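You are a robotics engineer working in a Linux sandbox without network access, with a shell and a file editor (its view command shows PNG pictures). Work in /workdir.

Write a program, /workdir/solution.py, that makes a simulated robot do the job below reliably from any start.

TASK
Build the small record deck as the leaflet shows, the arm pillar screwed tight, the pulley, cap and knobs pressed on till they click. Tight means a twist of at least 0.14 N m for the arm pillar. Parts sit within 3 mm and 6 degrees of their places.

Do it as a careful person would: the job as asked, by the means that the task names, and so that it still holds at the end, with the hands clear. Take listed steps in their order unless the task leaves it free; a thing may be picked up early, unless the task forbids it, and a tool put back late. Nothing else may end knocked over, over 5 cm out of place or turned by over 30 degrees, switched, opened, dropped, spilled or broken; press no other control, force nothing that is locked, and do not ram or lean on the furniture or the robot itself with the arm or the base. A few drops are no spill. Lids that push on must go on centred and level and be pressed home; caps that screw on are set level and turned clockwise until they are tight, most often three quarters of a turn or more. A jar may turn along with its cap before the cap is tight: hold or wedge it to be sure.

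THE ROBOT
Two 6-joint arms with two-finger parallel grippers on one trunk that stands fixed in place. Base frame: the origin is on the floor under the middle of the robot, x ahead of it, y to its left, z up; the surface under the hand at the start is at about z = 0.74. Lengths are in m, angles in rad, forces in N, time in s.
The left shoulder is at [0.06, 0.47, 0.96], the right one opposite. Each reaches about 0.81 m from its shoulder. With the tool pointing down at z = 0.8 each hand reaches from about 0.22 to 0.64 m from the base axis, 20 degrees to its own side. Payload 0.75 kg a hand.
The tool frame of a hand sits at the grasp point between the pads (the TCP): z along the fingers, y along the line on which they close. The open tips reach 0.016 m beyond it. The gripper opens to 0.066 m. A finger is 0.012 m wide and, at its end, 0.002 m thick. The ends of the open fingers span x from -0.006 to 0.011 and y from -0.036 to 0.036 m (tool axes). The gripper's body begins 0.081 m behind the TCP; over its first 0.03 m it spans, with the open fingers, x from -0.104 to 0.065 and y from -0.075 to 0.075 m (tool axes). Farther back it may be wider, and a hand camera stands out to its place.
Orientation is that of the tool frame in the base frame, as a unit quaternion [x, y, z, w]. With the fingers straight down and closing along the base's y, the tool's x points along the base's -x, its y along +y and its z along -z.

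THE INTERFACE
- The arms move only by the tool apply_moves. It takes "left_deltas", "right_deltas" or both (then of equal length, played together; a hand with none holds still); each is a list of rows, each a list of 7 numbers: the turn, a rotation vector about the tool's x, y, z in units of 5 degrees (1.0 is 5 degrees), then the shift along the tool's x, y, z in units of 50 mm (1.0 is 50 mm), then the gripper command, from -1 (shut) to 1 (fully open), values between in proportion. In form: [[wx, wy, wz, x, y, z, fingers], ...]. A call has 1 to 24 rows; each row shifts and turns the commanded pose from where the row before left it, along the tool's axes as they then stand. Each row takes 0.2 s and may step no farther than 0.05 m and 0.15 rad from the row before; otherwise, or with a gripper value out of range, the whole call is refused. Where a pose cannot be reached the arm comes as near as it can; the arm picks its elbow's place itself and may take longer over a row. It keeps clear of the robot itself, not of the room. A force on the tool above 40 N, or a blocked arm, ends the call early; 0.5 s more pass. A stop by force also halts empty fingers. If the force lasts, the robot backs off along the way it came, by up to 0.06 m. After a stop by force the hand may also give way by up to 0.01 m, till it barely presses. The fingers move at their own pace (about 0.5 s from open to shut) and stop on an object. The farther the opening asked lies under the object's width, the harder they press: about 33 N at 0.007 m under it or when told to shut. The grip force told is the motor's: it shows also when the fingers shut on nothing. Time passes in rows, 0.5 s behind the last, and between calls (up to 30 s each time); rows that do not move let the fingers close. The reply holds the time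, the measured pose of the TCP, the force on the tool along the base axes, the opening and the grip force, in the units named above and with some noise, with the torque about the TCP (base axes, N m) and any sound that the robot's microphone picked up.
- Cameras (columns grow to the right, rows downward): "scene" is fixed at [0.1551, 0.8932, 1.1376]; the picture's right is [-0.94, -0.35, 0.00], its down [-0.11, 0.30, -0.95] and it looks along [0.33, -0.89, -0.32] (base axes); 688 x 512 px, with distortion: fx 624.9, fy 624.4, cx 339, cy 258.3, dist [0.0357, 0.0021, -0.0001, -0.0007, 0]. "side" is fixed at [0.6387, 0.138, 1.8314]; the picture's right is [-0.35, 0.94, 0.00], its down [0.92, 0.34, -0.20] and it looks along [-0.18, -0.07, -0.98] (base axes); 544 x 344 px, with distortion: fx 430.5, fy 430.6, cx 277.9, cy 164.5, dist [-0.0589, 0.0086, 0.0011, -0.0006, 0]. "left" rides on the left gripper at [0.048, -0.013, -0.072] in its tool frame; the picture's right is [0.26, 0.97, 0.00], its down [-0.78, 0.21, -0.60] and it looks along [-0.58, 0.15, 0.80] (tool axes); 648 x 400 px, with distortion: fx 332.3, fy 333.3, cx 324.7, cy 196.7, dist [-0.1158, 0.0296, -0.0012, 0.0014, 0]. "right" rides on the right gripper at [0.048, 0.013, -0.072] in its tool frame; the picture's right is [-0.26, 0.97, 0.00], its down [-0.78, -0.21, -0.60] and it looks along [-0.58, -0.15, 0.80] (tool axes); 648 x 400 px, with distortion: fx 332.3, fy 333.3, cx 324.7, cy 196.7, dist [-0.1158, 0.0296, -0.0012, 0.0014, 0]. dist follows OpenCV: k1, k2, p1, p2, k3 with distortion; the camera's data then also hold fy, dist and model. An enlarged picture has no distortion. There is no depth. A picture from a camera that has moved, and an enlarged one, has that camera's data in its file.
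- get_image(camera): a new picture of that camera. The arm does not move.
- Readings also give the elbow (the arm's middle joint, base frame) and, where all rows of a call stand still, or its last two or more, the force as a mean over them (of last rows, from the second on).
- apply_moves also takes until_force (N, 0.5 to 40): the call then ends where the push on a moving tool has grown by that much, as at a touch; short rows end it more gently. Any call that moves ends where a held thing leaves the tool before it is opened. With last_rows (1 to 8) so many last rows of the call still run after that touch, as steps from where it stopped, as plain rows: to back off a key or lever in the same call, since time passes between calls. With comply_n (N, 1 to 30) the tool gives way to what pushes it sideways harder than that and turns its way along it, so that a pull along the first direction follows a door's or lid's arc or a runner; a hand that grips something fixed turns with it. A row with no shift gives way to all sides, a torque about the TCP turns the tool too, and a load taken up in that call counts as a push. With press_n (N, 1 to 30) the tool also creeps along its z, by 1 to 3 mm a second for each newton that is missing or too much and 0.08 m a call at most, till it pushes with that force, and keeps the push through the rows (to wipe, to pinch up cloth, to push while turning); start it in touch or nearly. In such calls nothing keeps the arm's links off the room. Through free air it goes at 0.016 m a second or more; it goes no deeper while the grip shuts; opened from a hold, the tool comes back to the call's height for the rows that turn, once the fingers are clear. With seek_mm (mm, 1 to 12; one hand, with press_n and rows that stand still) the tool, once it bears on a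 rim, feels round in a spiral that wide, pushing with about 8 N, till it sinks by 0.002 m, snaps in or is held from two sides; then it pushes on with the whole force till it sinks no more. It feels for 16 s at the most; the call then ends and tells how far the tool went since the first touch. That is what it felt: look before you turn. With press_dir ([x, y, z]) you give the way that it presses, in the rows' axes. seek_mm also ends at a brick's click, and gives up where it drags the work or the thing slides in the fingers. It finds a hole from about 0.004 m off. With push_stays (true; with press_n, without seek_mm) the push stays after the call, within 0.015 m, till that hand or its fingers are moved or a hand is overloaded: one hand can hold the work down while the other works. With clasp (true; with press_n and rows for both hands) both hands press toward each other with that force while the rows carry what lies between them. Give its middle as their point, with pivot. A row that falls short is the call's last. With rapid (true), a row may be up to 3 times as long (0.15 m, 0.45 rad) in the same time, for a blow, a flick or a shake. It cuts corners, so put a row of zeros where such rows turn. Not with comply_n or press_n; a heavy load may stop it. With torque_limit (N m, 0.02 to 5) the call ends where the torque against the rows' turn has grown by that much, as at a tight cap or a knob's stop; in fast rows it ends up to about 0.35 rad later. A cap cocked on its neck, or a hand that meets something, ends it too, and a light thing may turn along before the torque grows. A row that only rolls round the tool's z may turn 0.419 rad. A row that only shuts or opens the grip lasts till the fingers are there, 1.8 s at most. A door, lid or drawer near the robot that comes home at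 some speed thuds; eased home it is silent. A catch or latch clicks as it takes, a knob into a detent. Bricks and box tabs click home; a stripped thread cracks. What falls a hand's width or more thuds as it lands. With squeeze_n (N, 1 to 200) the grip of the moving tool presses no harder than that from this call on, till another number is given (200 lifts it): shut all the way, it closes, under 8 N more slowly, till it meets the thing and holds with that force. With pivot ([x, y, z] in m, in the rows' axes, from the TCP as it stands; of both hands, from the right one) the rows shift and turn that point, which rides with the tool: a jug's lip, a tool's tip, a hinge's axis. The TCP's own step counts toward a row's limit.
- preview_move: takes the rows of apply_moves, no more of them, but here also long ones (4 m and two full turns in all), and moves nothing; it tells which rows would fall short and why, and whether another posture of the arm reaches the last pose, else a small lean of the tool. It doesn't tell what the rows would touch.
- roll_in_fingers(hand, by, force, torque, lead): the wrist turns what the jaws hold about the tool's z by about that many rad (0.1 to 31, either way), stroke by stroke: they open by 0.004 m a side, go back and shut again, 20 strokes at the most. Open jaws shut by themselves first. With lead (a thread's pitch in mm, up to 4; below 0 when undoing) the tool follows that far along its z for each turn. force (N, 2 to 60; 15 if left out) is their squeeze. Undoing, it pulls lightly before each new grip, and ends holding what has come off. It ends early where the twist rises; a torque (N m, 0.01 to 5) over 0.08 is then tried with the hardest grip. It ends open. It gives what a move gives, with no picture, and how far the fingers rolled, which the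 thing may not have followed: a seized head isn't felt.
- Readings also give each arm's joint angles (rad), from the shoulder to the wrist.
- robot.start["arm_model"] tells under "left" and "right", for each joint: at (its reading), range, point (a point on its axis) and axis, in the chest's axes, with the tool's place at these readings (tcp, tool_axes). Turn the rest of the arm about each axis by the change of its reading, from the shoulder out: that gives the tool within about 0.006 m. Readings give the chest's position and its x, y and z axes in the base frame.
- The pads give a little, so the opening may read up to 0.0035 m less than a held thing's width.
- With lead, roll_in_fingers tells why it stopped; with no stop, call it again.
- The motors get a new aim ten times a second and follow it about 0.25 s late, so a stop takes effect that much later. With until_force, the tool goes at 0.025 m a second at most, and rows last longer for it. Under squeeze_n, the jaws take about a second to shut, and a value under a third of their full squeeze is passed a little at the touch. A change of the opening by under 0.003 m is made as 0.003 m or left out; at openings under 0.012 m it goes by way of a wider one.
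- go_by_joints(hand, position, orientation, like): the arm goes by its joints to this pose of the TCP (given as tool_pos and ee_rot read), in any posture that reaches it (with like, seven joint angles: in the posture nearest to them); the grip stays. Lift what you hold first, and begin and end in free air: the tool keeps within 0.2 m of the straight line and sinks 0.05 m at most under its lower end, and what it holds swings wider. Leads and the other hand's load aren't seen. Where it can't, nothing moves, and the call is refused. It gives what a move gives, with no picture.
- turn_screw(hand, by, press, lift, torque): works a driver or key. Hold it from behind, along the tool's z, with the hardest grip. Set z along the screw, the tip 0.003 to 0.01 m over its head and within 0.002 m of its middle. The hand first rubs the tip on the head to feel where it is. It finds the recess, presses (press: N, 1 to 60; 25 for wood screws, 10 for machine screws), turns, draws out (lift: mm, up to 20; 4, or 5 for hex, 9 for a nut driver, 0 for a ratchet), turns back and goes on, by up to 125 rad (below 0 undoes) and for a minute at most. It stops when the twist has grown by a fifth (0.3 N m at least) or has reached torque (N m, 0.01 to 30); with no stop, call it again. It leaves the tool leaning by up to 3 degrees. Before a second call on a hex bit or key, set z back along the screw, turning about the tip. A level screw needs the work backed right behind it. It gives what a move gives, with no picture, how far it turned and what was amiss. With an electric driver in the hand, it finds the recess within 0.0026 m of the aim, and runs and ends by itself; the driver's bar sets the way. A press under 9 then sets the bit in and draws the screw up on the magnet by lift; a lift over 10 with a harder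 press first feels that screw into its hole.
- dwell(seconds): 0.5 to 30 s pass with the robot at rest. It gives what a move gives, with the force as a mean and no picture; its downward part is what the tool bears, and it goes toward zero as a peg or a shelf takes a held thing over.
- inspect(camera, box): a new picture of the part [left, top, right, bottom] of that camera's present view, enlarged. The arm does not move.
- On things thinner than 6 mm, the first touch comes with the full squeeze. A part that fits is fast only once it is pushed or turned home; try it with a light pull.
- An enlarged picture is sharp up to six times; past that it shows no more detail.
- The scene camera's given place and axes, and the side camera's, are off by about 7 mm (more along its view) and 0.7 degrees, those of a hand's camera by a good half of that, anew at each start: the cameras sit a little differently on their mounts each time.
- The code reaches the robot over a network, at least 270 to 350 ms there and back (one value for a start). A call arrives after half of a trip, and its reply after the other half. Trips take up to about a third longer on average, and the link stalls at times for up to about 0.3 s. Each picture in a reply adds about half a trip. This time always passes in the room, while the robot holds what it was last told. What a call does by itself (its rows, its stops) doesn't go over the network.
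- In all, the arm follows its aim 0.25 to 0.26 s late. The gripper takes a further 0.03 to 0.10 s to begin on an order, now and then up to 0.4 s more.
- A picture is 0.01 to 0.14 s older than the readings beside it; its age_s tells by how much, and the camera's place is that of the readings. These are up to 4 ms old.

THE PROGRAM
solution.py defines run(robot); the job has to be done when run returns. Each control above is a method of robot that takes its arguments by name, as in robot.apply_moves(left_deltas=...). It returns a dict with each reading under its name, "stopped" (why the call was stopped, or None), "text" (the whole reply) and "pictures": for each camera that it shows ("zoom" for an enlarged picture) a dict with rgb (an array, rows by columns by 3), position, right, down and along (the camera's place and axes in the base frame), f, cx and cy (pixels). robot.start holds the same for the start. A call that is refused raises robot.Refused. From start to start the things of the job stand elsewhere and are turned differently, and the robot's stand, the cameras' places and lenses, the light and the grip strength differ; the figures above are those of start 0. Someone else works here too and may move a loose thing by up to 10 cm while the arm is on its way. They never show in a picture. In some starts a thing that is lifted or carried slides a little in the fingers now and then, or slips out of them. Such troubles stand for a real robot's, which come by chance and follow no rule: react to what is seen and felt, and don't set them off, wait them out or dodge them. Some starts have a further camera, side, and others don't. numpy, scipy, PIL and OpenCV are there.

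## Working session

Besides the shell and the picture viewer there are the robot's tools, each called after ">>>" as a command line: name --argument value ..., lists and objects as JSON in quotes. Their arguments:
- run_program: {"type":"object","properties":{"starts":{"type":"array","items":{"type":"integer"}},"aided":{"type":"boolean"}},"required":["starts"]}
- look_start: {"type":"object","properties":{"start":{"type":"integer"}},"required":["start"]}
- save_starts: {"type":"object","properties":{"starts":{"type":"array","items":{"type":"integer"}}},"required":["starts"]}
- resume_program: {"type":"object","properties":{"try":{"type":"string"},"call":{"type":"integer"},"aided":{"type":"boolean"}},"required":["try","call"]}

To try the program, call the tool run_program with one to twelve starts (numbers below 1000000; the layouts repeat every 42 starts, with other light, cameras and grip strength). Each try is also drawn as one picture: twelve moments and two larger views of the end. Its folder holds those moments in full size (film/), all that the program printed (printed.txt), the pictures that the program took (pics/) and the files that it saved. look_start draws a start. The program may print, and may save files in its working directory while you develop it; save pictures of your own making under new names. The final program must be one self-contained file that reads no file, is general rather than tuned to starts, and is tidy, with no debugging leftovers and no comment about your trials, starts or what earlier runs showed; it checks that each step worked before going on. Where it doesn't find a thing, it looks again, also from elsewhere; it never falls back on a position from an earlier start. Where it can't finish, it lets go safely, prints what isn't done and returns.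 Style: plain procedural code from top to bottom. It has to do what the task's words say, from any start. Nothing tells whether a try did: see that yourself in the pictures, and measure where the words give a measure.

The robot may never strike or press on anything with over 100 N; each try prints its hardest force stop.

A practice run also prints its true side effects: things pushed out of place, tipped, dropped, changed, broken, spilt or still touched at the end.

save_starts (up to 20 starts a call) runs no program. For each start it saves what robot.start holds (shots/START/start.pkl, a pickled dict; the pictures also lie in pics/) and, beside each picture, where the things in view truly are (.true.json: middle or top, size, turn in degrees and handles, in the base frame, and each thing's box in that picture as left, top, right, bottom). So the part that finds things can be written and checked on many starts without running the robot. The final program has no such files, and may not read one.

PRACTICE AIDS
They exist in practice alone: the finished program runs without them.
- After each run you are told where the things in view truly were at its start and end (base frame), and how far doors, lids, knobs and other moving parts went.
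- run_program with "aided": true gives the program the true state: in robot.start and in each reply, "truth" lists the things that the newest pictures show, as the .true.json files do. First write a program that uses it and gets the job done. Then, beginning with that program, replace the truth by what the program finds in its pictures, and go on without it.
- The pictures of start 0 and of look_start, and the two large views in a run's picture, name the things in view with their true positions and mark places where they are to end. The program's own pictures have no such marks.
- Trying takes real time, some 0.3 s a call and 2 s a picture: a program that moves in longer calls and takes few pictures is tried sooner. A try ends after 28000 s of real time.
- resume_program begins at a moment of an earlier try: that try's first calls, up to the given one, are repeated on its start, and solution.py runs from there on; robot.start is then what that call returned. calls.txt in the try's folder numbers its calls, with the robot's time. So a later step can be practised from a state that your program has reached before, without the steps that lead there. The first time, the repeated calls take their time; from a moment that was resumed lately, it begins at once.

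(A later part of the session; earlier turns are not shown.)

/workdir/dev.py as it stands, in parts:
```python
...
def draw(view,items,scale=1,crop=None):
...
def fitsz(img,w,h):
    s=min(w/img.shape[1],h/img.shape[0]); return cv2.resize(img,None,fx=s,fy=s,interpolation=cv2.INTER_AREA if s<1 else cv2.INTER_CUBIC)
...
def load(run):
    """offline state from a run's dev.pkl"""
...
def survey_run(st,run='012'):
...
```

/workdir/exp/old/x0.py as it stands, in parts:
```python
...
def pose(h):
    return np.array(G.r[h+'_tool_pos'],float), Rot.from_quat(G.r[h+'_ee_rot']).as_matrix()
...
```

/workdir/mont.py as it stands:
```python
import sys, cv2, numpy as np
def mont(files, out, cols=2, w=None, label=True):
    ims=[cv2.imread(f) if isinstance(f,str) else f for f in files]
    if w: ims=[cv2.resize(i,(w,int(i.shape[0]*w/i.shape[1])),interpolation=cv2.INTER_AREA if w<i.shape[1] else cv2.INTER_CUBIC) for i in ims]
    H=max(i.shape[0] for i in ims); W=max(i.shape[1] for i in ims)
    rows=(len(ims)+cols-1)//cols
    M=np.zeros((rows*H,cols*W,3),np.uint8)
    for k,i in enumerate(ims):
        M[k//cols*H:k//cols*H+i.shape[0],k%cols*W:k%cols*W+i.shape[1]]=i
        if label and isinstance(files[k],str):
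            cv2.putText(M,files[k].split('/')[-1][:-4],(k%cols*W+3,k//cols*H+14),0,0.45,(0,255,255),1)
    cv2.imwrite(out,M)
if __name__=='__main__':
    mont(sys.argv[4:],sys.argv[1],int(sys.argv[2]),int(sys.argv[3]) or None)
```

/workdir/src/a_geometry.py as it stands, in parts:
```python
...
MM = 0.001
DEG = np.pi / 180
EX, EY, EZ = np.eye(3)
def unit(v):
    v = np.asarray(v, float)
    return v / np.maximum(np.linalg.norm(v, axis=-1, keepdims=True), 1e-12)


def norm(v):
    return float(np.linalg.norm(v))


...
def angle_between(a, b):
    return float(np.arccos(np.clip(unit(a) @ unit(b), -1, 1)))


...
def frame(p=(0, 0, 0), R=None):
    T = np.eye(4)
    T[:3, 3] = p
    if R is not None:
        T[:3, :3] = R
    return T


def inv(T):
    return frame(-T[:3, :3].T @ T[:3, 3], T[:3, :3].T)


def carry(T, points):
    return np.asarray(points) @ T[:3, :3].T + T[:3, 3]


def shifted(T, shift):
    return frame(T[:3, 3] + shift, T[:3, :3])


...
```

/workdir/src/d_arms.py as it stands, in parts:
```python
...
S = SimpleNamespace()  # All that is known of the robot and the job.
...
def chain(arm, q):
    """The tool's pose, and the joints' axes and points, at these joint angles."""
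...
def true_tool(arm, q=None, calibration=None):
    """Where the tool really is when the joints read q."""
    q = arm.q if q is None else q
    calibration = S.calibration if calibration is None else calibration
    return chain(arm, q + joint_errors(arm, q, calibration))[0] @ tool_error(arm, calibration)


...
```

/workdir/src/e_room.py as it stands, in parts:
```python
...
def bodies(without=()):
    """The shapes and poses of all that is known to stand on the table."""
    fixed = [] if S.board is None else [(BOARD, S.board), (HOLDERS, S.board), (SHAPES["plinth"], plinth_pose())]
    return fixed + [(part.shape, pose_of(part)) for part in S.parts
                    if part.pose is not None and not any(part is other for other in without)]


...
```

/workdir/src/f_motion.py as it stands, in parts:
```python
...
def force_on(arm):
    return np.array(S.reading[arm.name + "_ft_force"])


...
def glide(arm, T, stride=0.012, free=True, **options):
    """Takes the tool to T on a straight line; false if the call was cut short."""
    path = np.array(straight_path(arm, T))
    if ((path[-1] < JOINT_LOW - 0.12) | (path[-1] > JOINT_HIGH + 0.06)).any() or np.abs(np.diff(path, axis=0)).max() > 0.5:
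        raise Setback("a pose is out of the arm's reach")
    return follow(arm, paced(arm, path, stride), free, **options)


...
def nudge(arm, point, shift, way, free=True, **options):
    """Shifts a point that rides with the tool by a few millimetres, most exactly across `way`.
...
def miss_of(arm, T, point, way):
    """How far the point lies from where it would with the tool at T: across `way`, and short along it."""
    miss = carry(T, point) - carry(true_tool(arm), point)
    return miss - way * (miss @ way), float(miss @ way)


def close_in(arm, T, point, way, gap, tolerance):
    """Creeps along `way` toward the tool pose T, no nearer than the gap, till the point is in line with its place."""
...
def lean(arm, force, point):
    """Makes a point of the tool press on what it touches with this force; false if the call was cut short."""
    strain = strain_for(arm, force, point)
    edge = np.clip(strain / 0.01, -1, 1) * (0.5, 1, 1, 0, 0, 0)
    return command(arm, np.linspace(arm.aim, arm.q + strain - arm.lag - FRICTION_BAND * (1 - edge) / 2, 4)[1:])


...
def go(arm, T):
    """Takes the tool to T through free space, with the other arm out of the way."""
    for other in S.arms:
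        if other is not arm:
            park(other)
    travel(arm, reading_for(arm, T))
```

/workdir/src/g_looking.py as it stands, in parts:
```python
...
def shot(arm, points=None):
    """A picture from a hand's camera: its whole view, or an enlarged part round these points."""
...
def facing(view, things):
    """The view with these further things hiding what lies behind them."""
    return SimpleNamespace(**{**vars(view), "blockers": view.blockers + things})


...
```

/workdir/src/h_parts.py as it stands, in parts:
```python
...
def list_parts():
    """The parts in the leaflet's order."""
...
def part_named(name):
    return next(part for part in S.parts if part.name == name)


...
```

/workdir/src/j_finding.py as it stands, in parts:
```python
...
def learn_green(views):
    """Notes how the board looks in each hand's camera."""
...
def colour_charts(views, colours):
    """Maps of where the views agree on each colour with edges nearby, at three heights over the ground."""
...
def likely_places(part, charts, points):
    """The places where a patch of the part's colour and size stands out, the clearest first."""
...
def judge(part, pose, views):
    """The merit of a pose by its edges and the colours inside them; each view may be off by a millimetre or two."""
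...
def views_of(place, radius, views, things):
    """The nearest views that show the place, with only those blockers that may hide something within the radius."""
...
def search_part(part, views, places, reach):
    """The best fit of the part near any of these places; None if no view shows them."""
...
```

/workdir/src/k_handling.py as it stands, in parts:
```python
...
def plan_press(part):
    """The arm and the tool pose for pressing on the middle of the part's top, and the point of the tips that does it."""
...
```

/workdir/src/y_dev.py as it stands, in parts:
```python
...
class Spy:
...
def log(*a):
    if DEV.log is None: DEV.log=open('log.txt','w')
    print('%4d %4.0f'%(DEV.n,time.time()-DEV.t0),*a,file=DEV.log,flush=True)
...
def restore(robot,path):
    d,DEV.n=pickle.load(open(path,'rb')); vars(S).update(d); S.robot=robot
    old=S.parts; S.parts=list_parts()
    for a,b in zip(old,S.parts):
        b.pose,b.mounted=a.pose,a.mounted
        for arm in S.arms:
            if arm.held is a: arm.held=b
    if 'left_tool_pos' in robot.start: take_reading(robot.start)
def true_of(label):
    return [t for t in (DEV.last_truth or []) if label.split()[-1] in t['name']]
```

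```bash
cd /workdir; cat exp/j1.py; cat dev.py | head -60; cat py
```

```text
from dev import *
np.set_printoptions(precision=1,suppress=True,linewidth=220)
def replay(run):
    d,_=load(run); start=pickle.load(open('/workdir/shots/%s/start.pkl'%run.split('start')[1],'rb')); take_reading(start)
    cmd={a.name:chain(a,a.q-USUAL_LAG-FRICTION_BAND/2)[0] for a in S.arms}; out=[]
    for i,(name,k,r) in enumerate(d['calls'],1):
        if name!='apply_moves': continue
        a=S.arms['right_deltas' in k]
        for row in np.array(k[a.name+'_deltas']): cmd[a.name]=cmd[a.name]@frame(row[3:6]*0.05,rot(row[:3]*5*DEG))
        take_reading(r); tool,axes,pts=chain(a,a.q); J=np.c_[np.cross(axes,tool[:3,3]-pts),axes]
        out.append((i,a.name,a.q,joints_for(a,cmd[a.name]),J@np.r_[r[a.name+'_ft_force'],r[a.name+'_moment']],r['t']))
    return out
if __name__=='__main__':
    out=replay(sys.argv[1]); last={}
    for i,n,q,aim,tau,t in out:
        if int(sys.argv[2])<=i<=int(sys.argv[3]) and n in last: print(i,n[0],'daim',(aim-last[n][1])*1000,'dq',(q-last[n][0])*1000,'strain',(q-aim)*1000,'tau',tau.round(2).tolist())
        last[n]=(q,aim)
    import itertools
    ims=[]
    for n in('left','right'):
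        X=np.array([np.r_[(q-aim)*1000,tau] for i,m,q,aim,tau,t in out if m==n and i<112])
        for j in range(6):
            im=np.full((300,300,3),255,np.uint8); x=X[:,j]-np.median(X[:,j]); sx=130/np.abs(x).max(); sy=130/np.abs(X[:,6+j]).max()
            for a,b in zip(x,X[:,6+j]): cv2.circle(im,(int(150+a*sx),int(150-b*sy)),2,(255,0,0),-1)
            cv2.putText(im,'j%d +-%.1fmrad +-%.2fNm'%(j,130/sx,130/sy),(2,15),0,.5,(0,0,0)); ims.append(im)
    mont(ims,'tmp/a.png',6,300)
import os, glob, pickle, json, sys, time
ROOT=os.path.dirname(os.path.abspath(__file__)) if '__file__' in globals() and 'dev.py' in __file__ else '/workdir'
def source(): return ''.join(open(f).read() for f in sorted(glob.glob('/workdir/src/[a-w]_*.py')))
exec(compile(source(),'lib','exec'))
np.set_printoptions(precision=3,suppress=True,linewidth=200)
from mont import mont
def draw(view,items,scale=1,crop=None):
    img=np.ascontiguousarray(view.rgb[:,:,::-1]); 
    if scale!=1: img=cv2.resize(img,None,fx=scale,fy=scale,interpolation=cv2.INTER_CUBIC)
    allp=[]
    for k,(shape,T) in enumerate(items):
        e,px,n,d=visible_edges(shape,T,view,3/scale)
        px=(px+0.5)*scale-0.5; allp.append(px)
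        for p in px: cv2.circle(img,(int(p[0]*16),int(p[1]*16)),8,[(0,255,0),(255,0,255),(0,255,255),(255,255,0)][k%4],-1,cv2.LINE_AA,4)
    if crop and len(allp[0]):
        lo=np.maximum(allp[0].min(0)-crop,0).astype(int); hi=(allp[0].max(0)+crop).astype(int); img=img[lo[1]:hi[1],lo[0]:hi[0]]
    return img
def fitsz(img,w,h):
    s=min(w/img.shape[1],h/img.shape[0]); return cv2.resize(img,None,fx=s,fy=s,interpolation=cv2.INTER_AREA if s<1 else cv2.INTER_CUBIC)
NAMES={'deck plinth':'plinth','idler wheel':'idler','platter spindle':'spindle','deck platter':'platter','record weight':'weight','arm rest':'rest','tone arm':'arm','counterweight':'counterweight','headshell':'headshell','motor pulley':'pulley','arm pillar':'pillar','pivot cap':'cap','deck knob':'knob'}
def true_pose(t):
    n=NAMES[t['name']]; R=rot(EZ*t['yaw']*DEG); c=np.array(t['centre'])
    if n=='plinth': return frame([c[0],c[1],0.75+PLINTH_TOP],R)
    if n=='counterweight': R=R@rot(EX*np.pi/2)
    s=SHAPES[n].corners; return frame(c-R@(s.min(0)+s.max(0))/2,R)
class FakeRobot: pass
def load(run):
    """offline state from a run's dev.pkl"""
    import glob
    d=pickle.load(open(f'/workdir/runs/{run}/dev.pkl','rb'))
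    S.board,S.parts,S.arms,S.clicks=None,[],[],0
    for n,name in enumerate(('left','right')):
        S.arms.append(SimpleNamespace(name=name,shoulder=SHOULDERS[name],held=None,grasp=None,opening=FULL_GAP,gap=0.066,state=slice(n*len(ARM_SPREADS),(n+1)*len(ARM_SPREADS)),mount=d['mounts'][name][0],given_mount=d['mounts'][name][1]))
    views=[]
    for p in d['views']:
        p=dict(p); rgb=cv2.imdecode(p.pop('png'),1); arm=S.arms[p.pop('arm')=='right']
        v=SimpleNamespace(**p,rgb=rgb,levels=[rgb],cache={},arm=arm)
        v.carried=[(fingers(v.gap),np.eye(4))]; place_view(v,v.tool); views.append(v)
    S.calibration,S.doubt=d['cal'],d['doubt']; S.prior=(S.calibration.copy(),S.doubt); S.sightings=[]
    return d,views
U6=np.r_[[1000]*3,[57.3]*3]
SURVEYS=(2,3,5,6,7,9,10,11,13,14,15,16)
def survey_run(st,run='012'):
    d,views=load(f'{run}_start{st}'); S.board=d['board']
    th={}
    for f in glob.glob(f'/workdir/shots/{st%42}/pics/*.true.json'):
        for t in json.load(open(f))['things']: th[(t['name'],tuple(t['centre']))]=t
    th=list(th.values()); B=[t for t in th if 'board' in t['name']][0]; P=[t for t in th if t['name']=='deck plinth'][0]
    off=np.r_[(plinth_pose()[:3,3]-P['centre'])[:2],S.board[2,3]-0.75]
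    S.random=np.random.default_rng(0)
    truth=[dict(t,name=NAMES[t['name']],centre=np.array(t['centre'])+off,T=shifted(true_pose(t),off)) for t in th if t['name'] in NAMES and t['name']!='deck plinth']
    return views,truth,(S.board[:3,3]-off-B['centre'])[:2]*1000,off*1000
def note(*a,**k): pass
def noted(run,k,i=0):
    d=pickle.load(open(f'/workdir/runs/{run}/n/{k:03d}.pkl','rb')); p=dict(d['views'][i]); rgb=cv2.imdecode(p.pop('png'),1)
    p['arm']=SimpleNamespace(green=d['green'],name=p['arm']); return SimpleNamespace(**p,rgb=rgb,levels=[rgb],cache={}),d['pose']
def rectify(view,T,origin,u,v,su,sv,px=10,gamma=0.6):
    a,b=np.meshgrid(np.arange(su[0],su[1],1/px),np.arange(sv[1],sv[0],-1/px))
    P=(np.array(origin)+a[...,None]*u+b[...,None]*v)*MM; pix=project(view,carry(T,P.reshape(-1,3)))[0].reshape(a.shape+(2,))
    im=cv2.remap(view.rgb[:,:,::-1].copy(),pix.astype(np.float32),None,cv2.INTER_CUBIC); im=((im/255.)**gamma*255).astype(np.uint8)
#!/bin/bash
cd /workdir; rm -f tmp/a.png; PYTHONPATH=/workdir:$PYTHONPATH OPENBLAS_NUM_THREADS=1 exec python3 "$@"
```

```bash
cd /workdir; grep CHECKPOINT runs/019_start*/log.txt | awk '{print $1,$4,$5}' | sed 's/runs\/019_//; s/\/log.txt://' | tr '\n' ';'; echo
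cat > exp/press2.py <<'E'
JOINT_STIFFNESS=np.array([140,265,227,95,95,25.])
def run(robot):
    robot=Spy(robot); restore(robot,'/workdir/runs/019_start4/ck_1idler.pkl')
    part=part_named('pulley'); part.pose=part.seat@frame(EZ*1.1*MM)
    arm,tool,tip=plan_press(part); top=carry(tool,tip)
    out=unit((top-arm.shoulder)*(1,1,0)); side=np.cross(EZ,out); B=np.array([out,side,EZ])
    log('tilt',angle_between(tool[:3,2],-EZ)/DEG,'tip',tip*1000,B@tool[:3,:3])
    def show(tag):
        T,axes,pts=chain(arm,arm.q); J=np.c_[np.cross(axes,T[:3,3]-pts),axes]; tau=J@np.r_[force_on(arm),S.reading[arm.name+'_moment']]
        t=true_of('pulley'); t=t[0] if t else {}
        log(tag,'F',(B@force_on(arm)).round(),'tip',(B@(carry(true_tool(arm),tip)-top)*1000).round(1),'strain',((arm.q-arm.aim)*1000).round(),'tau',tau[[0,1,2,4]].round(1),t.get('centre'),t.get('tilt'),'CLICK' if S.clicks>c0 else '')
    c0=S.clicks; arm.opening=0
    go(arm,shifted(tool,EZ*0.015)); glide(arm,shifted(tool,EZ*0.004),stride=0.008)
    T,axes,pts=chain(arm,arm.q); log('levers',np.cross(axes,carry(T,tip)-pts)@B.T*1000,'lag',arm.lag*1000)
    shot(arm)
    close_in(arm,tool,tip,-EZ,0.5*MM,0.6*MM); show('hover')
    for k in range(3):
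        across,short=miss_of(arm,tool,tip,-EZ); nudge(arm,tip,across*0.5-EZ*(max(short,0)+1.5*MM),-EZ,free=False); show('touch')
        if force_on(arm)[2]>5: break
    for fz,frs in ((12,(0,)),(18,(0,4,8,4,0,-4,-8,-4,0)),(24,(0,4,8,0,-4)),(29,(0,4,8,0,-4))):
        for fr in frs:
            ok=lean(arm,out*fr-EZ*fz,tip); show('fz %d fr %d'%(fz,fr))
            if S.clicks>c0 or not ok: break
        if S.clicks>c0 or not ok: break
    lean(arm,np.zeros(3),tip); show('relaxed')
    glide(arm,shifted(tool,EZ*0.02),free=False); show('up')
E
./mk exp/press2.py
```

```text
start17 CHECKPOINT 0pulley;start17 CHECKPOINT 1idler;start17 CHECKPOINT 2spindle;start17 CHECKPOINT 3platter;start2 CHECKPOINT 0pulley;start2 CHECKPOINT 1idler;start2 CHECKPOINT 2spindle;start2 CHECKPOINT 3platter;start2 CHECKPOINT 4rest;start2 CHECKPOINT 5pillar;start2 CHECKPOINT 6arm;start2 CHECKPOINT 7cap;start2 CHECKPOINT 8headshell;start2 CHECKPOINT 9counterweight;start4 CHECKPOINT 0pulley;start4 CHECKPOINT 1idler;start4 CHECKPOINT 2spindle;start4 CHECKPOINT 3platter;start4 CHECKPOINT 4rest;start4 CHECKPOINT 5pillar;start4 CHECKPOINT 6arm;start4 CHECKPOINT 7cap;start8 CHECKPOINT 0pulley;start8 CHECKPOINT 1idler;start8 CHECKPOINT 2spindle;start8 CHECKPOINT 3platter;start8 CHECKPOINT 4rest;start8 CHECKPOINT 5pillar;start8 CHECKPOINT 6arm;start8 CHECKPOINT 7cap;start8 CHECKPOINT 8headshell;start8 CHECKPOINT 9counterweight;
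2088 solution.py
```

```bash
cd /workdir; for s in 2 4 8 17; do echo -n "start$s: "; grep CHECKPOINT runs/019_start$s/log.txt | awk '{printf "%s=%s ",$4,$5}'; echo; done; sed -n '155,160p' runs/019_start4/calls.txt | cut -c1-150
```

```text
start2: 0pulley=74 1idler=117 2spindle=151 3platter=189 4rest=227 5pillar=278 6arm=391 7cap=423 8headshell=462 9counterweight=506 
start4: 0pulley=72 1idler=158 2spindle=206 3platter=239 4rest=275 5pillar=308 6arm=448 7cap=489 
start8: 0pulley=76 1idler=164 2spindle=195 3platter=229 4rest=263 5pillar=296 6arm=406 7cap=441 8headshell=493 9counterweight=547 
start17: 0pulley=76 1idler=127 2spindle=158 3platter=281 
155 348.5 s apply_moves
156 350.5 s apply_moves
157 352.6 s apply_moves
158 353.9 s dwell
159 357.7 s apply_moves
160 358.0 s inspect
```

>>> resume_program --try "019_start4" --call 158 --aided true

```text
start 4: the program ran to its end; ended at 393 s after 26 calls; force stops 4, the hardest at 40 N; side effects: none; picture: runs/020_start4/film.png
truly, at the start (base frame, m): deck plinth middle [0.518, -0.048, 0.776], turned -91.0 degrees; idler wheel middle [0.406, 0.253, 0.756], turned 3.0 degrees; platter spindle middle [0.404, 0.323, 0.785], turned -160.0 degrees; deck platter middle [0.595, 0.273, 0.767], turned 16.0 degrees; record weight middle [0.663, -0.377, 0.758], turned -119.0 degrees; arm rest middle [0.48, -0.383, 0.776], turned -91.0 degrees; tone arm middle [0.565, -0.243, 0.77], turned -91.0 degrees; counterweight middle [0.374, -0.355, 0.762], turned 90.0 degrees; headshell middle [0.41, -0.256, 0.76], turned -122.0 degrees; motor pulley middle [0.38, 0.159, 0.757], turned 51.0 degrees; arm pillar middle [0.545, -0.383, 0.774], turned -91.0 degrees; pivot cap middle [0.455, -0.343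, 0.757], turned 135.0 degrees; deck knob middle [0.431, -0.212, 0.758], turned -173.0 degrees; deck knob middle [0.685, -0.316, 0.758], turned 166.0 degrees; record deck parts board middle [0.528, -0.048, 0.756], turned -91.0 degrees
truly, at the end (base frame, m): deck plinth middle [0.518, -0.047, 0.776], turned -90.0 degrees; idler wheel middle [0.406, 0.253, 0.756], turned 3.0 degrees; platter spindle middle [0.403, 0.324, 0.785], turned -160.0 degrees; deck platter middle [0.595, 0.274, 0.767], turned 16.0 degrees; record weight middle [0.663, -0.377, 0.758], turned -119.0 degrees; arm rest middle [0.48, -0.382, 0.776], turned -91.0 degrees; tone arm middle [0.564, -0.243, 0.77], turned -91.0 degrees; counterweight middle [0.374, -0.354, 0.762], turned 90.0 degrees; headshell middle [0.409, -0.256, 0.76], turned -122.0 degrees; motor pulley middle [0.541, 0.028, 0.796], turned -40.0 degrees; arm pillar middle [0.545, -0.383, 0.774], turned -91.0 degrees; pivot cap middle [0.454, -0.343, 0.757], turned 135.0 degrees; deck knob middle [0.43, -0.212, 0.758], turned -173.0 degrees; deck knob middle [0.684, -0.315, 0.758], turned 166.0 degrees; record deck parts board middle [0.528, -0.048, 0.756], turned -91.0 degrees; record deck leaflet middle [0.862, -0.069, 0.873], turned -90.0 degrees
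```

```bash
cd /workdir; cat runs/020_start4/log.txt | sed -E 's/ +/ /g; s/\[ /[/g; s/ \]/]/g' | cut -c1-200
```

```text
 158 260 tilt 25.000000000000004 tip [8.7 0. 16.] [[-0.91 0. 0.42]
 [0. 1. -0.]
 [-0.42 0. -0.91]]
 160 263 levers [[7.61 655.76 0.]
 [-144.99 1.73 -655.8]
 [-278.62 3.33 -380.69]
 [2. 161.67 0.22]
 [-195.12 2.99 -92.54]
 [-0.34 8.69 -0.2]] lag [-1.86 -33.41 24.19 8.47 -22.34 -6.15]
 161 264 #1 close plinth [-0.98 -0.83 0. 4.1]
 162 264 #2 close plinth [-1.05 -0.2 0. 1.75]
 163 265 #3 close plinth [-0.32 0.61 0. -0.16]
 164 266 #4 close plinth [0.2 0.5 0. -1.15]
 164 266 hover F [-6. 0. 1.] tip [0.2 -0.5 -0.7] strain [4. -32. 32. 12. -25. -3.] tau [0.1 -0.2 1.1 0.9] [0.541, 0.027, 0.796] 0 
 165 267 touch F [-12. 1. 1.] tip [0.2 -0.6 -1.4] strain [3. -33. 31. 13. -22. -3.] tau [0.6 0.6 2.4 1.8] [0.541, 0.027, 0.796] 0 
 166 270 touch F [-12. 0. 1.] tip [1.3 -0.5 -1.7] strain [3. -32. 28. 13. -22. -4.] tau [0. 0.8 2.6 1.8] [0.541, 0.027, 0.796] 0 
 167 273 touch F [3. 0. 4.] tip [1.5 -0.5 -1.7] strain [3. -23. 10. 13. -11. -3.] tau [0.2 -2.9 -2. -0.6] [0.541, 0.027, 0.796] 0 
 168 276 fz 12 fr 0 F [5. -1. 17.] tip [0.2 -0.7 -2.7] strain [0. -61. -2. 14. -28. -6.] tau [-0.6 -11.7 -7.7 -2.4] [0.54, 0.028, 0.795] 6 
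 169 280 fz 18 fr 0 F [9. -1. 22.] tip [0. -1. -3.] strain [1. -76. -12. 10. -39. -3.] tau [-0.3 -16.2 -11.2 -3.9] [0.54, 0.028, 0.795] 7 
 170 283 fz 18 fr 4 F [12. -1. 25.] tip [0.2 -1. -3.1] strain [1. -74. -6. 11. -32. -2.] tau [-0.2 -17.7 -12.3 -4.1] [0.54, 0.028, 0.795] 6 
 171 287 fz 18 fr 8 F [-2. 0. 18.] tip [-0.2 -1. -2.9] strain [1. -73. -1. 11. -21. -6.] tau [0.2 -11.5 -6.3 -1.3] [0.54, 0.028, 0.795] 7 
 172 290 fz 18 fr 4 F [5. -0. 21.] tip [-0.1 -0.9 -3.] strain [1. -73. -8. 10. -30. -4.] tau [-0. -14.6 -9.3 -2.8] [0.54, 0.028, 0.795] 7 
 173 294 fz 18 fr 0 F [8. -0. 20.] tip [-0.2 -1. -3.] strain [1. -76. -12. 14. -38. -5.] tau [-0.2 -14.5 -10. -3.5] [0.54, 0.028, 0.795] 7 
 174 297 fz 18 fr -4 F [14. -1. 23.] tip [-0.9 -0.9 -3.] strain [2. -79. -17. 11. -43. -4.] tau [-0.5 -17. -12.5 -4.7] [0.54, 0.028, 0.795] 7 
 175 300 fz 18 fr -8 F [19. -0. 23.] tip [-1.1 -1. -3.] strain [2. -81. -22. 12. -53. -5.] tau [0.1 -18.2 -14.3 -5.9] [0.54, 0.028, 0.795] 7 
 176 304 fz 18 fr -4 F [4. -1. 21.] tip [-4.6 -0.8 -3.4] strain [2. -80. -17. 11. -28. -5.] tau [-0.4 -14.5 -9.1 -2.7] [0.54, 0.028, 0.795] 7 
 177 308 fz 18 fr 0 F [3. -0. 19.] tip [-4.7 -0.7 -3.3] strain [2. -76. -12. 11. -37. -5.] tau [-0.1 -13.3 -8.4 -2.6] [0.54, 0.028, 0.795] 7 
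 178 311 fz 24 fr 0 F [19. -1. 28.] tip [-4.6 -0.8 -3.5] strain [2. -90. -22. 8. -44. -1.] tau [-0.2 -20.6 -15.4 -5.8] [0.54, 0.028, 0.795] 7 
 179 315 fz 24 fr 4 F [4. -0. 26.] tip [-6.7 -1.2 -4.1] strain [1. -88. -17. 11. -24. -4.] tau [-0.2 -17.5 -10.8 -2.9] [0.54, 0.028, 0.795] 7 
 180 318 fz 24 fr 8 F [-4. -1. 24.] tip [-6.9 -1.1 -4.] strain [1. -87. -10. 11. -26. -4.] tau [-0.4 -15.1 -8. -1.5] [0.54, 0.028, 0.795] 7 
 181 322 fz 24 fr 0 F [13. -0. 30.] tip [-6.8 -1.2 -4.1] strain [1. -90. -22. 11. -43. -4.] tau [0.1 -21.3 -14.8 -5.1] [0.54, 0.028, 0.795] 7 
 182 325 ! apply_moves stopped in row 3 (left hand): the force on the tool passed its limit at 40 N (the readings are from after the stop); the commanded pose is now the measured one stops so far: 4, 
 182 325 fz 24 fr -4 F [-4. -0. 6.] tip [-11.1 -0.1 -4.5] strain [2. -39. 20. 11. -24. -5.] tau [-0.1 -3.2 -1. 0.4] [0.54, 0.028, 0.796] 4 
 183 329 relaxed F [8. 0. -2.] tip [-10. -0.4 -3.5] strain [2. -11. 25. 7. -25. -4.] tau [0.1 0.2 -1.2 -1.1] [0.541, 0.028, 0.796] 0 
 184 331 up F [5. -0. -2.] tip [4.8 -0.2 35.1] strain [-1. -10. 33. 11. -29. -6.] tau [-0.2 1. -0.3 -0.6] [0.541, 0.028, 0.796] 0 
```

```bash
cd /workdir; python3 - <<'E'
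s=open('exp/press2.py').read()
a=s.index("    for fz,frs in"); b=s.index("    lean(arm,np.zeros(3),tip)")
s=s[:a]+'''    p0=carry(true_tool(arm),tip); fr=2; way=1; log('lag',arm.lag*1000)
    for fz in (10,15,20,25,29):
        for k in range(7):
            d=B@(carry(true_tool(arm),tip)-p0)*1000
            ok=lean(arm,out*fr-side*d[1]*1.0-EZ*fz,tip); show('fz %d fr %d'%(fz,fr))
            d=B@(carry(true_tool(arm),tip)-p0)*1000
            if S.clicks>c0 or not ok: break
            if d[0]*way>0.8: way=-way; fr+=way*6; break
            fr+=way*3
        if S.clicks>c0 or not ok: break
'''+s[b:]
s=s.replace("'tau',tau[[0,1,2,4]].round(1),","")
open('exp/press2.py','w').write(s)
E
./mk exp/press2.py
```

```text
2093 solution.py
```

>>> resume_program --try "019_start4" --call 158 --aided true

```text
start 4: the program ran to its end; ended at 381 s after 18 calls; force stops 0; side effects: none; picture: runs/021_start4/film.png
truly, at the start (base frame, m): deck plinth middle [0.518, -0.048, 0.776], turned -91.0 degrees; idler wheel middle [0.406, 0.253, 0.756], turned 3.0 degrees; platter spindle middle [0.404, 0.323, 0.785], turned -160.0 degrees; deck platter middle [0.595, 0.273, 0.767], turned 16.0 degrees; record weight middle [0.663, -0.377, 0.758], turned -119.0 degrees; arm rest middle [0.48, -0.383, 0.776], turned -91.0 degrees; tone arm middle [0.565, -0.243, 0.77], turned -91.0 degrees; counterweight middle [0.374, -0.355, 0.762], turned 90.0 degrees; headshell middle [0.41, -0.256, 0.76], turned -122.0 degrees; motor pulley middle [0.38, 0.159, 0.757], turned 51.0 degrees; arm pillar middle [0.545, -0.383, 0.774], turned -91.0 degrees; pivot cap middle [0.455, -0.343, 0.757], turned 135.0 degrees; deck knob middle [0.431, -0.212, 0.758],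 turned -173.0 degrees; deck knob middle [0.685, -0.316, 0.758], turned 166.0 degrees; record deck parts board middle [0.528, -0.048, 0.756], turned -91.0 degrees
truly, at the end (base frame, m): deck plinth middle [0.518, -0.048, 0.776], turned -91.0 degrees; idler wheel middle [0.406, 0.253, 0.756], turned 3.0 degrees; platter spindle middle [0.404, 0.323, 0.785], turned -160.0 degrees; deck platter middle [0.595, 0.274, 0.767], turned 16.0 degrees; record weight middle [0.663, -0.377, 0.758], turned -119.0 degrees; arm rest middle [0.48, -0.382, 0.776], turned -91.0 degrees; tone arm middle [0.564, -0.243, 0.77], turned -91.0 degrees; counterweight middle [0.374, -0.354, 0.762], turned 90.0 degrees; headshell middle [0.409, -0.256, 0.76], turned -122.0 degrees; motor pulley middle [0.541, 0.028, 0.795], turned -40.0 degrees; arm pillar middle [0.545, -0.383, 0.774], turned -91.0 degrees; pivot cap middle [0.454, -0.343, 0.757], turned 135.0 degrees; deck knob middle [0.431, -0.212, 0.758], turned -173.0 degrees; deck knob middle [0.685, -0.315, 0.758], turned 166.0 degrees; record deck parts board middle [0.528, -0.048, 0.756], turned -91.0 degrees; record deck leaflet middle [0.862, -0.069, 0.873], turned -90.0 degrees
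```

```bash
cd /workdir; cat > sq <<'E'
#!/bin/bash
sed -E 's/ +/ /g; s/\[ /[/g; s/ \]/]/g; s/np.float64//g; s/^ ?([0-9]+) [0-9]+ /\1 /; s/merit 0.00 //; s/plinth plinth/plinth/' | cut -c1-${W:-170}
E
chmod +x sq; tail -n +10 runs/021_start4/log.txt | ./sq
```

```text
161 #1 close plinth [0.19 -1.52 0. 2.55]
162 #2 close plinth [-1.04 0.29 0. 1.88]
163 #3 close plinth [-0.77 0.77 0. 1.88]
164 #4 close plinth [0.72 -0.48 0. -2.37]
165 #5 close plinth [0.75 -0.55 0. -2.29]
166 #6 close plinth [0.76 -0.56 0. -2.29]
167 #7 close plinth [0.76 -0.46 0. -2.09]
168 hover F [-11. -0. 1.] tip [0.6 -0.4 -1.3] strain [3. -31. 28. 15. -17. -3.] [0.541, 0.027, 0.796] 0 
169 touch F [-3. -0. 4.] tip [0.9 -0.4 -1.4] strain [2. -33. 27. 16. -14. -5.] [0.541, 0.027, 0.796] 0 
170 touch F [-4. 0. 5.] tip [1. -0.4 -1.5] strain [2. -34. 24. 16. -11. -6.] [0.541, 0.027, 0.796] 0 
170 lag [-2.5 -31.52 14.81 11.79 -16.92 -7.74]
171 fz 10 fr 2 F [5. 0. 14.] tip [0.9 -0.7 -2.3] strain [1. -54. 1. 11. -20. -3.] [0.541, 0.027, 0.796] 1 
172 fz 10 fr 5 F [1. -0. 14.] tip [1. -0.5 -2.4] strain [-1. -53. 5. 14. -14. -4.] [0.541, 0.027, 0.796] 1 
173 fz 10 fr 8 F [-2. -0. 18.] tip [2. -0.2 -2.4] strain [1. -50. 9. 9. -11. -0.] [0.541, 0.027, 0.796] 2 
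174 ! apply_moves None heard: snap | stops so far: 3, the hardest at 40 N
174 fz 15 fr 2 F [11. -1. 21.] tip [1.7 -0.4 -3.6] strain [1. -67. -4. 14. -28. -4.] [0.541, 0.028, 0.795] 0 CLICK
175 relaxed F [-5. -1. 4.] tip [1.2 -0.3 -2.7] strain [1. -12. 24. 13. -13. -4.] [0.541, 0.027, 0.795] 0 CLICK
176 up F [-0. 0. -3.] tip [-1. -0.5 15.1] strain [-2. 17. 35. 11. -24. 0.] [0.541, 0.028, 0.795] 0 CLICK
```

```bash
cd /workdir
head -3 runs/019_start17/log.txt | ./sq; W=150 ./lg 019_start17 2spindle 3platter 'close plinth|plinth edge' | head -60; python3 -c "
import json
for t in json.load(open('shots/17/pics/000_scene.true.json'))['things']: print(t['name'],t['centre'],t.get('tilt'),t['yaw'])"
```

```text
75 survey 36
75 pulley 0.62 idler 0.76 spindle 0.31 platter 0.71 rest 0.46 pillar 0.25 arm 0.56 cap 0.65 headshell 0.20 counterweight 0.25 weight 0.69 knob 0.57 knob 0.51
76 CHECKPOINT 0pulley 76
158 CHECKPOINT 2spindle 158
163 #67 examine spindle merit 0.33 edge 0.48 n 485 at [391.52 -259.49 765.22] axis [-0.41 -0.91 -0.01] 
163 #68 plan spindle ('right', 42, (0.4), (0.58))
166 #69 measure spindle merit 0.32 edge 0.34 n 246 moved [-0.44 -0.61 0.25 1.03 -0.47 0.79] 
171 #74 closed spindle [24.6 -0.7 -0.02 0.1]
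173 #75 measure spindle merit 0.30 edge 0.32 n 223 moved [0.43 -1.02 -1.88 -0.29 0.2 -0.72] 
176 #76 measure spindle merit 0.35 edge 0.43 n 223 moved [-0.15 1.64 -0.71 0.38 0.22 0.19] 
177 #77 plinth edge 0.71 n 177 moved [-0.63 0.19 0.69 0.08 -0.06 0.05] 
179 #78 plinth edge 0.85 n 191 moved [-0.38 0.69 -0.27 0.1 0.18 -0.02] 
179 #79 measure spindle merit 0.30 edge 0.38 n 180 moved [0.1 0.14 -0.16 -0. -0.04 -0.05] 
186 #87 slide spindle [19.14 19.66 1.58 0.92 -0. 4.1 3.1 -1.5]
187 #88 slide spindle [15.64 20.65 1.01 -0.62 -0. -3.3 -2.7 2.]
188 #89 seek spindle (array([2.82, 2.04, -12.77, -0.02]), array([-8.4, -5. , 9.7]), ['chest axes: [[1.0, 0.0, 0.0002], [0.0, 1.0, 0.0], [-0.0002, 0.0,
189 #90 lean spindle [2.81 1.86 -12.98 -0.02 0.7 3.4 10.2]
190 #91 lean spindle [3.02 1.71 -13.01 -0.02 1.3 4. 15.2]
191 ! apply_moves None stops so far: 1, the hardest at 40 N
195 #92 plinth edge 0.85 n 158 moved [0.3 -0.7 0.3 -0.11 0.01 0.06] 
196 #93 measure spindle merit 0.16 edge 0.17 n 221 moved [0.48 0.66 0.96 -0.79 0.13 -0.02] 
196 #94 SETBACK spindle it is not on its seat
201 #95 plinth edge 0.70 n 207 moved [0.13 0.6 0.84 0.13 -0.02 -0.02] 
203 #96 plinth edge 0.68 n 157 moved [0.7 -0.1 0.44 0.05 -0.05 -0.05] 
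205 #97 plinth edge 0.79 n 363 moved [0.12 0.29 0.11 0. 0.06 0.07] 
207 #98 plinth edge 0.79 n 188 moved [0.19 0.28 0.32 0.04 -0.05 0.01] 
209 #99 plinth edge 0.64 n 88 moved [0.09 0.21 0.01 0.02 0.03 -0.04] 
213 #100 examine spindle merit 0.24 edge 0.35 n 454 at [303.13 -272.33 757.78] axis [-0.02 1. 0.08] 
213 #101 plan spindle ('right', 38, (0.92), (1.07))
215 #102 measure spindle merit 0.23 edge 0.25 n 212 moved [0.15 -0.25 0.03 0.72 -0.06 1.05] 
215 #103 SETBACK spindle it is no longer where it was
220 #104 examine spindle 
222 #105 plinth edge 0.66 n 127 moved [0.46 -0.22 -0.13 -0.01 0. -0.06] 
224 #106 plinth edge 0.60 n 94 moved [0.18 -0.02 0.18 0.02 -0.02 -0.01] 
226 #107 plinth edge 0.00 n 0 moved [0. 0. 0. 0. 0. 0.] 
228 #108 plinth edge 0.00 n 0 moved [0. 0. 0. 0. 0. 0.] 
232 #109 examine spindle 
234 #110 plinth edge 0.64 n 244 moved [0.26 -0.13 0.02 0.03 -0.01 -0.04] 
236 #111 plinth edge 0.74 n 352 moved [0.17 0.13 0.09 0.04 -0.01 -0.03] 
238 #112 plinth edge 0.59 n 141 moved [0.41 0.39 0.12 0. 0.03 -0.07] 
240 #113 plinth edge 0.79 n 81 moved [0.05 -0. -0.01 -0. -0.01 0.01] 
242 #114 plinth edge 0.00 n 0 moved [0. 0. 0. 0. 0. 0.] 
244 #115 plinth edge 0.79 n 316 moved [0.04 -0.01 0.08 -0.01 -0.02 -0.] 
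246 #116 plinth edge 0.71 n 334 moved [-0.06 -0.26 -0.11 -0.01 0.02 -0.02] 
248 #117 plinth edge 0.62 n 257 moved [-0.05 -0.35 -0.5 -0.06 0.03 -0.] 
250 #118 plinth edge 0.58 n 171 moved [-0.21 -0.14 -0.42 -0.05 0.02 0.02] 
252 #119 plinth edge 0.64 n 189 moved [-0.01 -0.16 -0.56 -0.05 0.04 -0.01] 
254 #120 plinth edge 0.62 n 59 moved [0.02 -0.07 -0.24 -0.02 0.02 -0.01] 
256 #121 plinth edge 0.00 n 0 moved [0. 0. 0. 0. 0. 0.] 
259 #122 plinth edge 0.66 n 168 moved [0.11 -0.08 -0.1 -0.05 -0.09 -0.02] 
264 #123 examine spindle merit 0.30 edge 0.37 n 667 at [693.41 58.96 755.61] axis [0.05 1. -0.02] 
264 #124 SETBACK spindle no hand can bring it to its place
269 #125 examine spindle merit 0.22 edge 0.29 n 642 at [693.87 59.09 754.88] axis [-0.01 -1. -0.06] 
271 #126 plinth edge 0.80 n 98 moved [0.4 0.45 -0. 0.06 -0.06 0.05] 
273 #127 plinth edge 0.85 n 82 moved [0.01 0.19 -0.03 0.03 0.02 0.05] 
275 #128 plinth edge 0.54 n 171 moved [0.17 -0.1 -0.2 -0.01 -0.07 0.04] 
279 #129 examine spindle merit 0.27 edge 0.36 n 655 at [698.82 60.73 752.91] axis [0.06 1. -0.02] 
279 #130 SETBACK spindle no hand can bring it to its place
deck plinth [0.465, 0.01, 0.776] 0 -90.0
idler wheel [0.356, 0.235, 0.756] 0 169.0
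platter spindle [0.357, 0.408, 0.775] 0 135.0
deck platter [0.505, 0.337, 0.767] 0 98.0
record weight [0.614, -0.267, 0.758] 0 -31.0
arm rest [0.43, -0.325, 0.776] 0 -90.0
tone arm [0.513, -0.185, 0.77] 0 -90.0
counterweight [0.513, -0.32, 0.762] 0 40.0
headshell [0.316, -0.325, 0.76] 0 -161.0
motor pulley [0.32, 0.016, 0.757] 0 56.0
arm pillar [0.397, -0.268, 0.763] 90 64.0
pivot cap [0.456, -0.242, 0.757] 0 64.0
deck knob [0.318, -0.144, 0.758] 0 17.0
deck knob [0.316, -0.281, 0.758] 0 -47.0
record deck parts board [0.475, 0.01, 0.756] 0 -90.0
```

```bash
cd /workdir; grep -h "examine" runs/019_start*/log.txt | awk '{print $5,$7}' | sort | awk '{a[$1]=a[$1]" "$2} END{for(k in a) print k,a[k]}'; cat exp/d6.py
```

```text
counterweight  0.63 0.69
spindle    0.22 0.24 0.27 0.30 0.33 0.64 0.68 0.68
platter  0.68 0.72 0.73 0.74
idler  0.79 0.80 0.81 0.81 0.82
headshell  0.34 0.50 0.54
pillar  0.02 0.66 0.66 0.70 0.71
cap  0.04 0.74 0.77 0.81
rest  0.48 0.52 0.57
pulley  0.61 0.70 0.70 0.74
arm  0.46 0.47 0.54
from dev import *
run=os.environ.get('RUN','012')
for st in map(int,sys.argv[1:]):
    views,truth,e,off=survey_run(st,run); t0=time.time(); S.parts=list_parts()
    learn_green(views); find_parts(views); out=[]; ims=[]
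    for p in S.parts:
        if p.fit is None: out.append(p.name[:4]+' NONE'); continue
        c=carry(p.fit.pose,p.middle); t=min([t for t in truth if t['name']==p.name],key=lambda t:norm(t['centre']-c)); d=norm(t['centre']-c)*1000
        tilt=angle_between(p.fit.pose[:3,2],EZ)/DEG; tt=abs(tilt-90) if p.name=='counterweight' else min(tilt,180-tilt) if p.name=='idler' else tilt
        bad=d>6 or abs(tt-t['tilt'])>12 or (p.name in('headshell','arm') and abs(wrap(heading(p.fit.pose[:3,0])-t['yaw']*DEG))>0.2)
        out.append('%s %.2f'%(p.name[:4],p.fit.merit)+(' [BAD %.0fmm %d/%d]'%(d,tt,t['tilt']) if bad else ''))
    print(st,'%.0fs'%(time.time()-t0),' '.join(out),flush=True)
```

```bash
cd /workdir; cat > exp/d7.py <<'E'
from dev import *
views,truth,e,off=survey_run(17,'019'); S.parts=list_parts(); learn_green(views)
p=part_named('spindle'); t=[t for t in truth if t['name']=='spindle'][0]; print(t['centre'],carry(inv(S.board),t['centre']),e,off)
charts, points = colour_charts([facing(view, bodies()[2:]) for view in views], {'metal'})
pl=likely_places(p,charts,points); print(len(pl),[(i,round(norm((q-t['centre'])[:2])*1000)) for i,q in enumerate(pl) if norm((q-t['centre'])[:2])<0.04])
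vs=views_of(t['centre']-EZ*0.03,0.08,views,[]); print(len(vs),judge(p,t['T'],vs))
fit=search_part(p,views,[t['centre']*(1,1,0)+EZ*0.74],0.016); print(fit.merit,carry(fit.pose,p.middle),fit.pose[:3,2])
ims=[fitsz(draw(v,[(p.shape,t['T'])],2,crop=90),380,380) for v in vs]
ims+=[cv2.applyColorMap((c*255).astype(np.uint8),2) for c in charts['metal']]
mont(ims,'tmp/a.png',4,380)
E
./py exp/d7.py
```

```text
[0.352 0.408 0.776] [-0.397 -0.119  0.025] [0.853 1.022] [-5.146 -0.231  1.392]
96 [(15, 12)]
5 0.5164920489861312
0.5097140277851763 [0.352 0.409 0.777] [0.002 0.002 1.   ]
```

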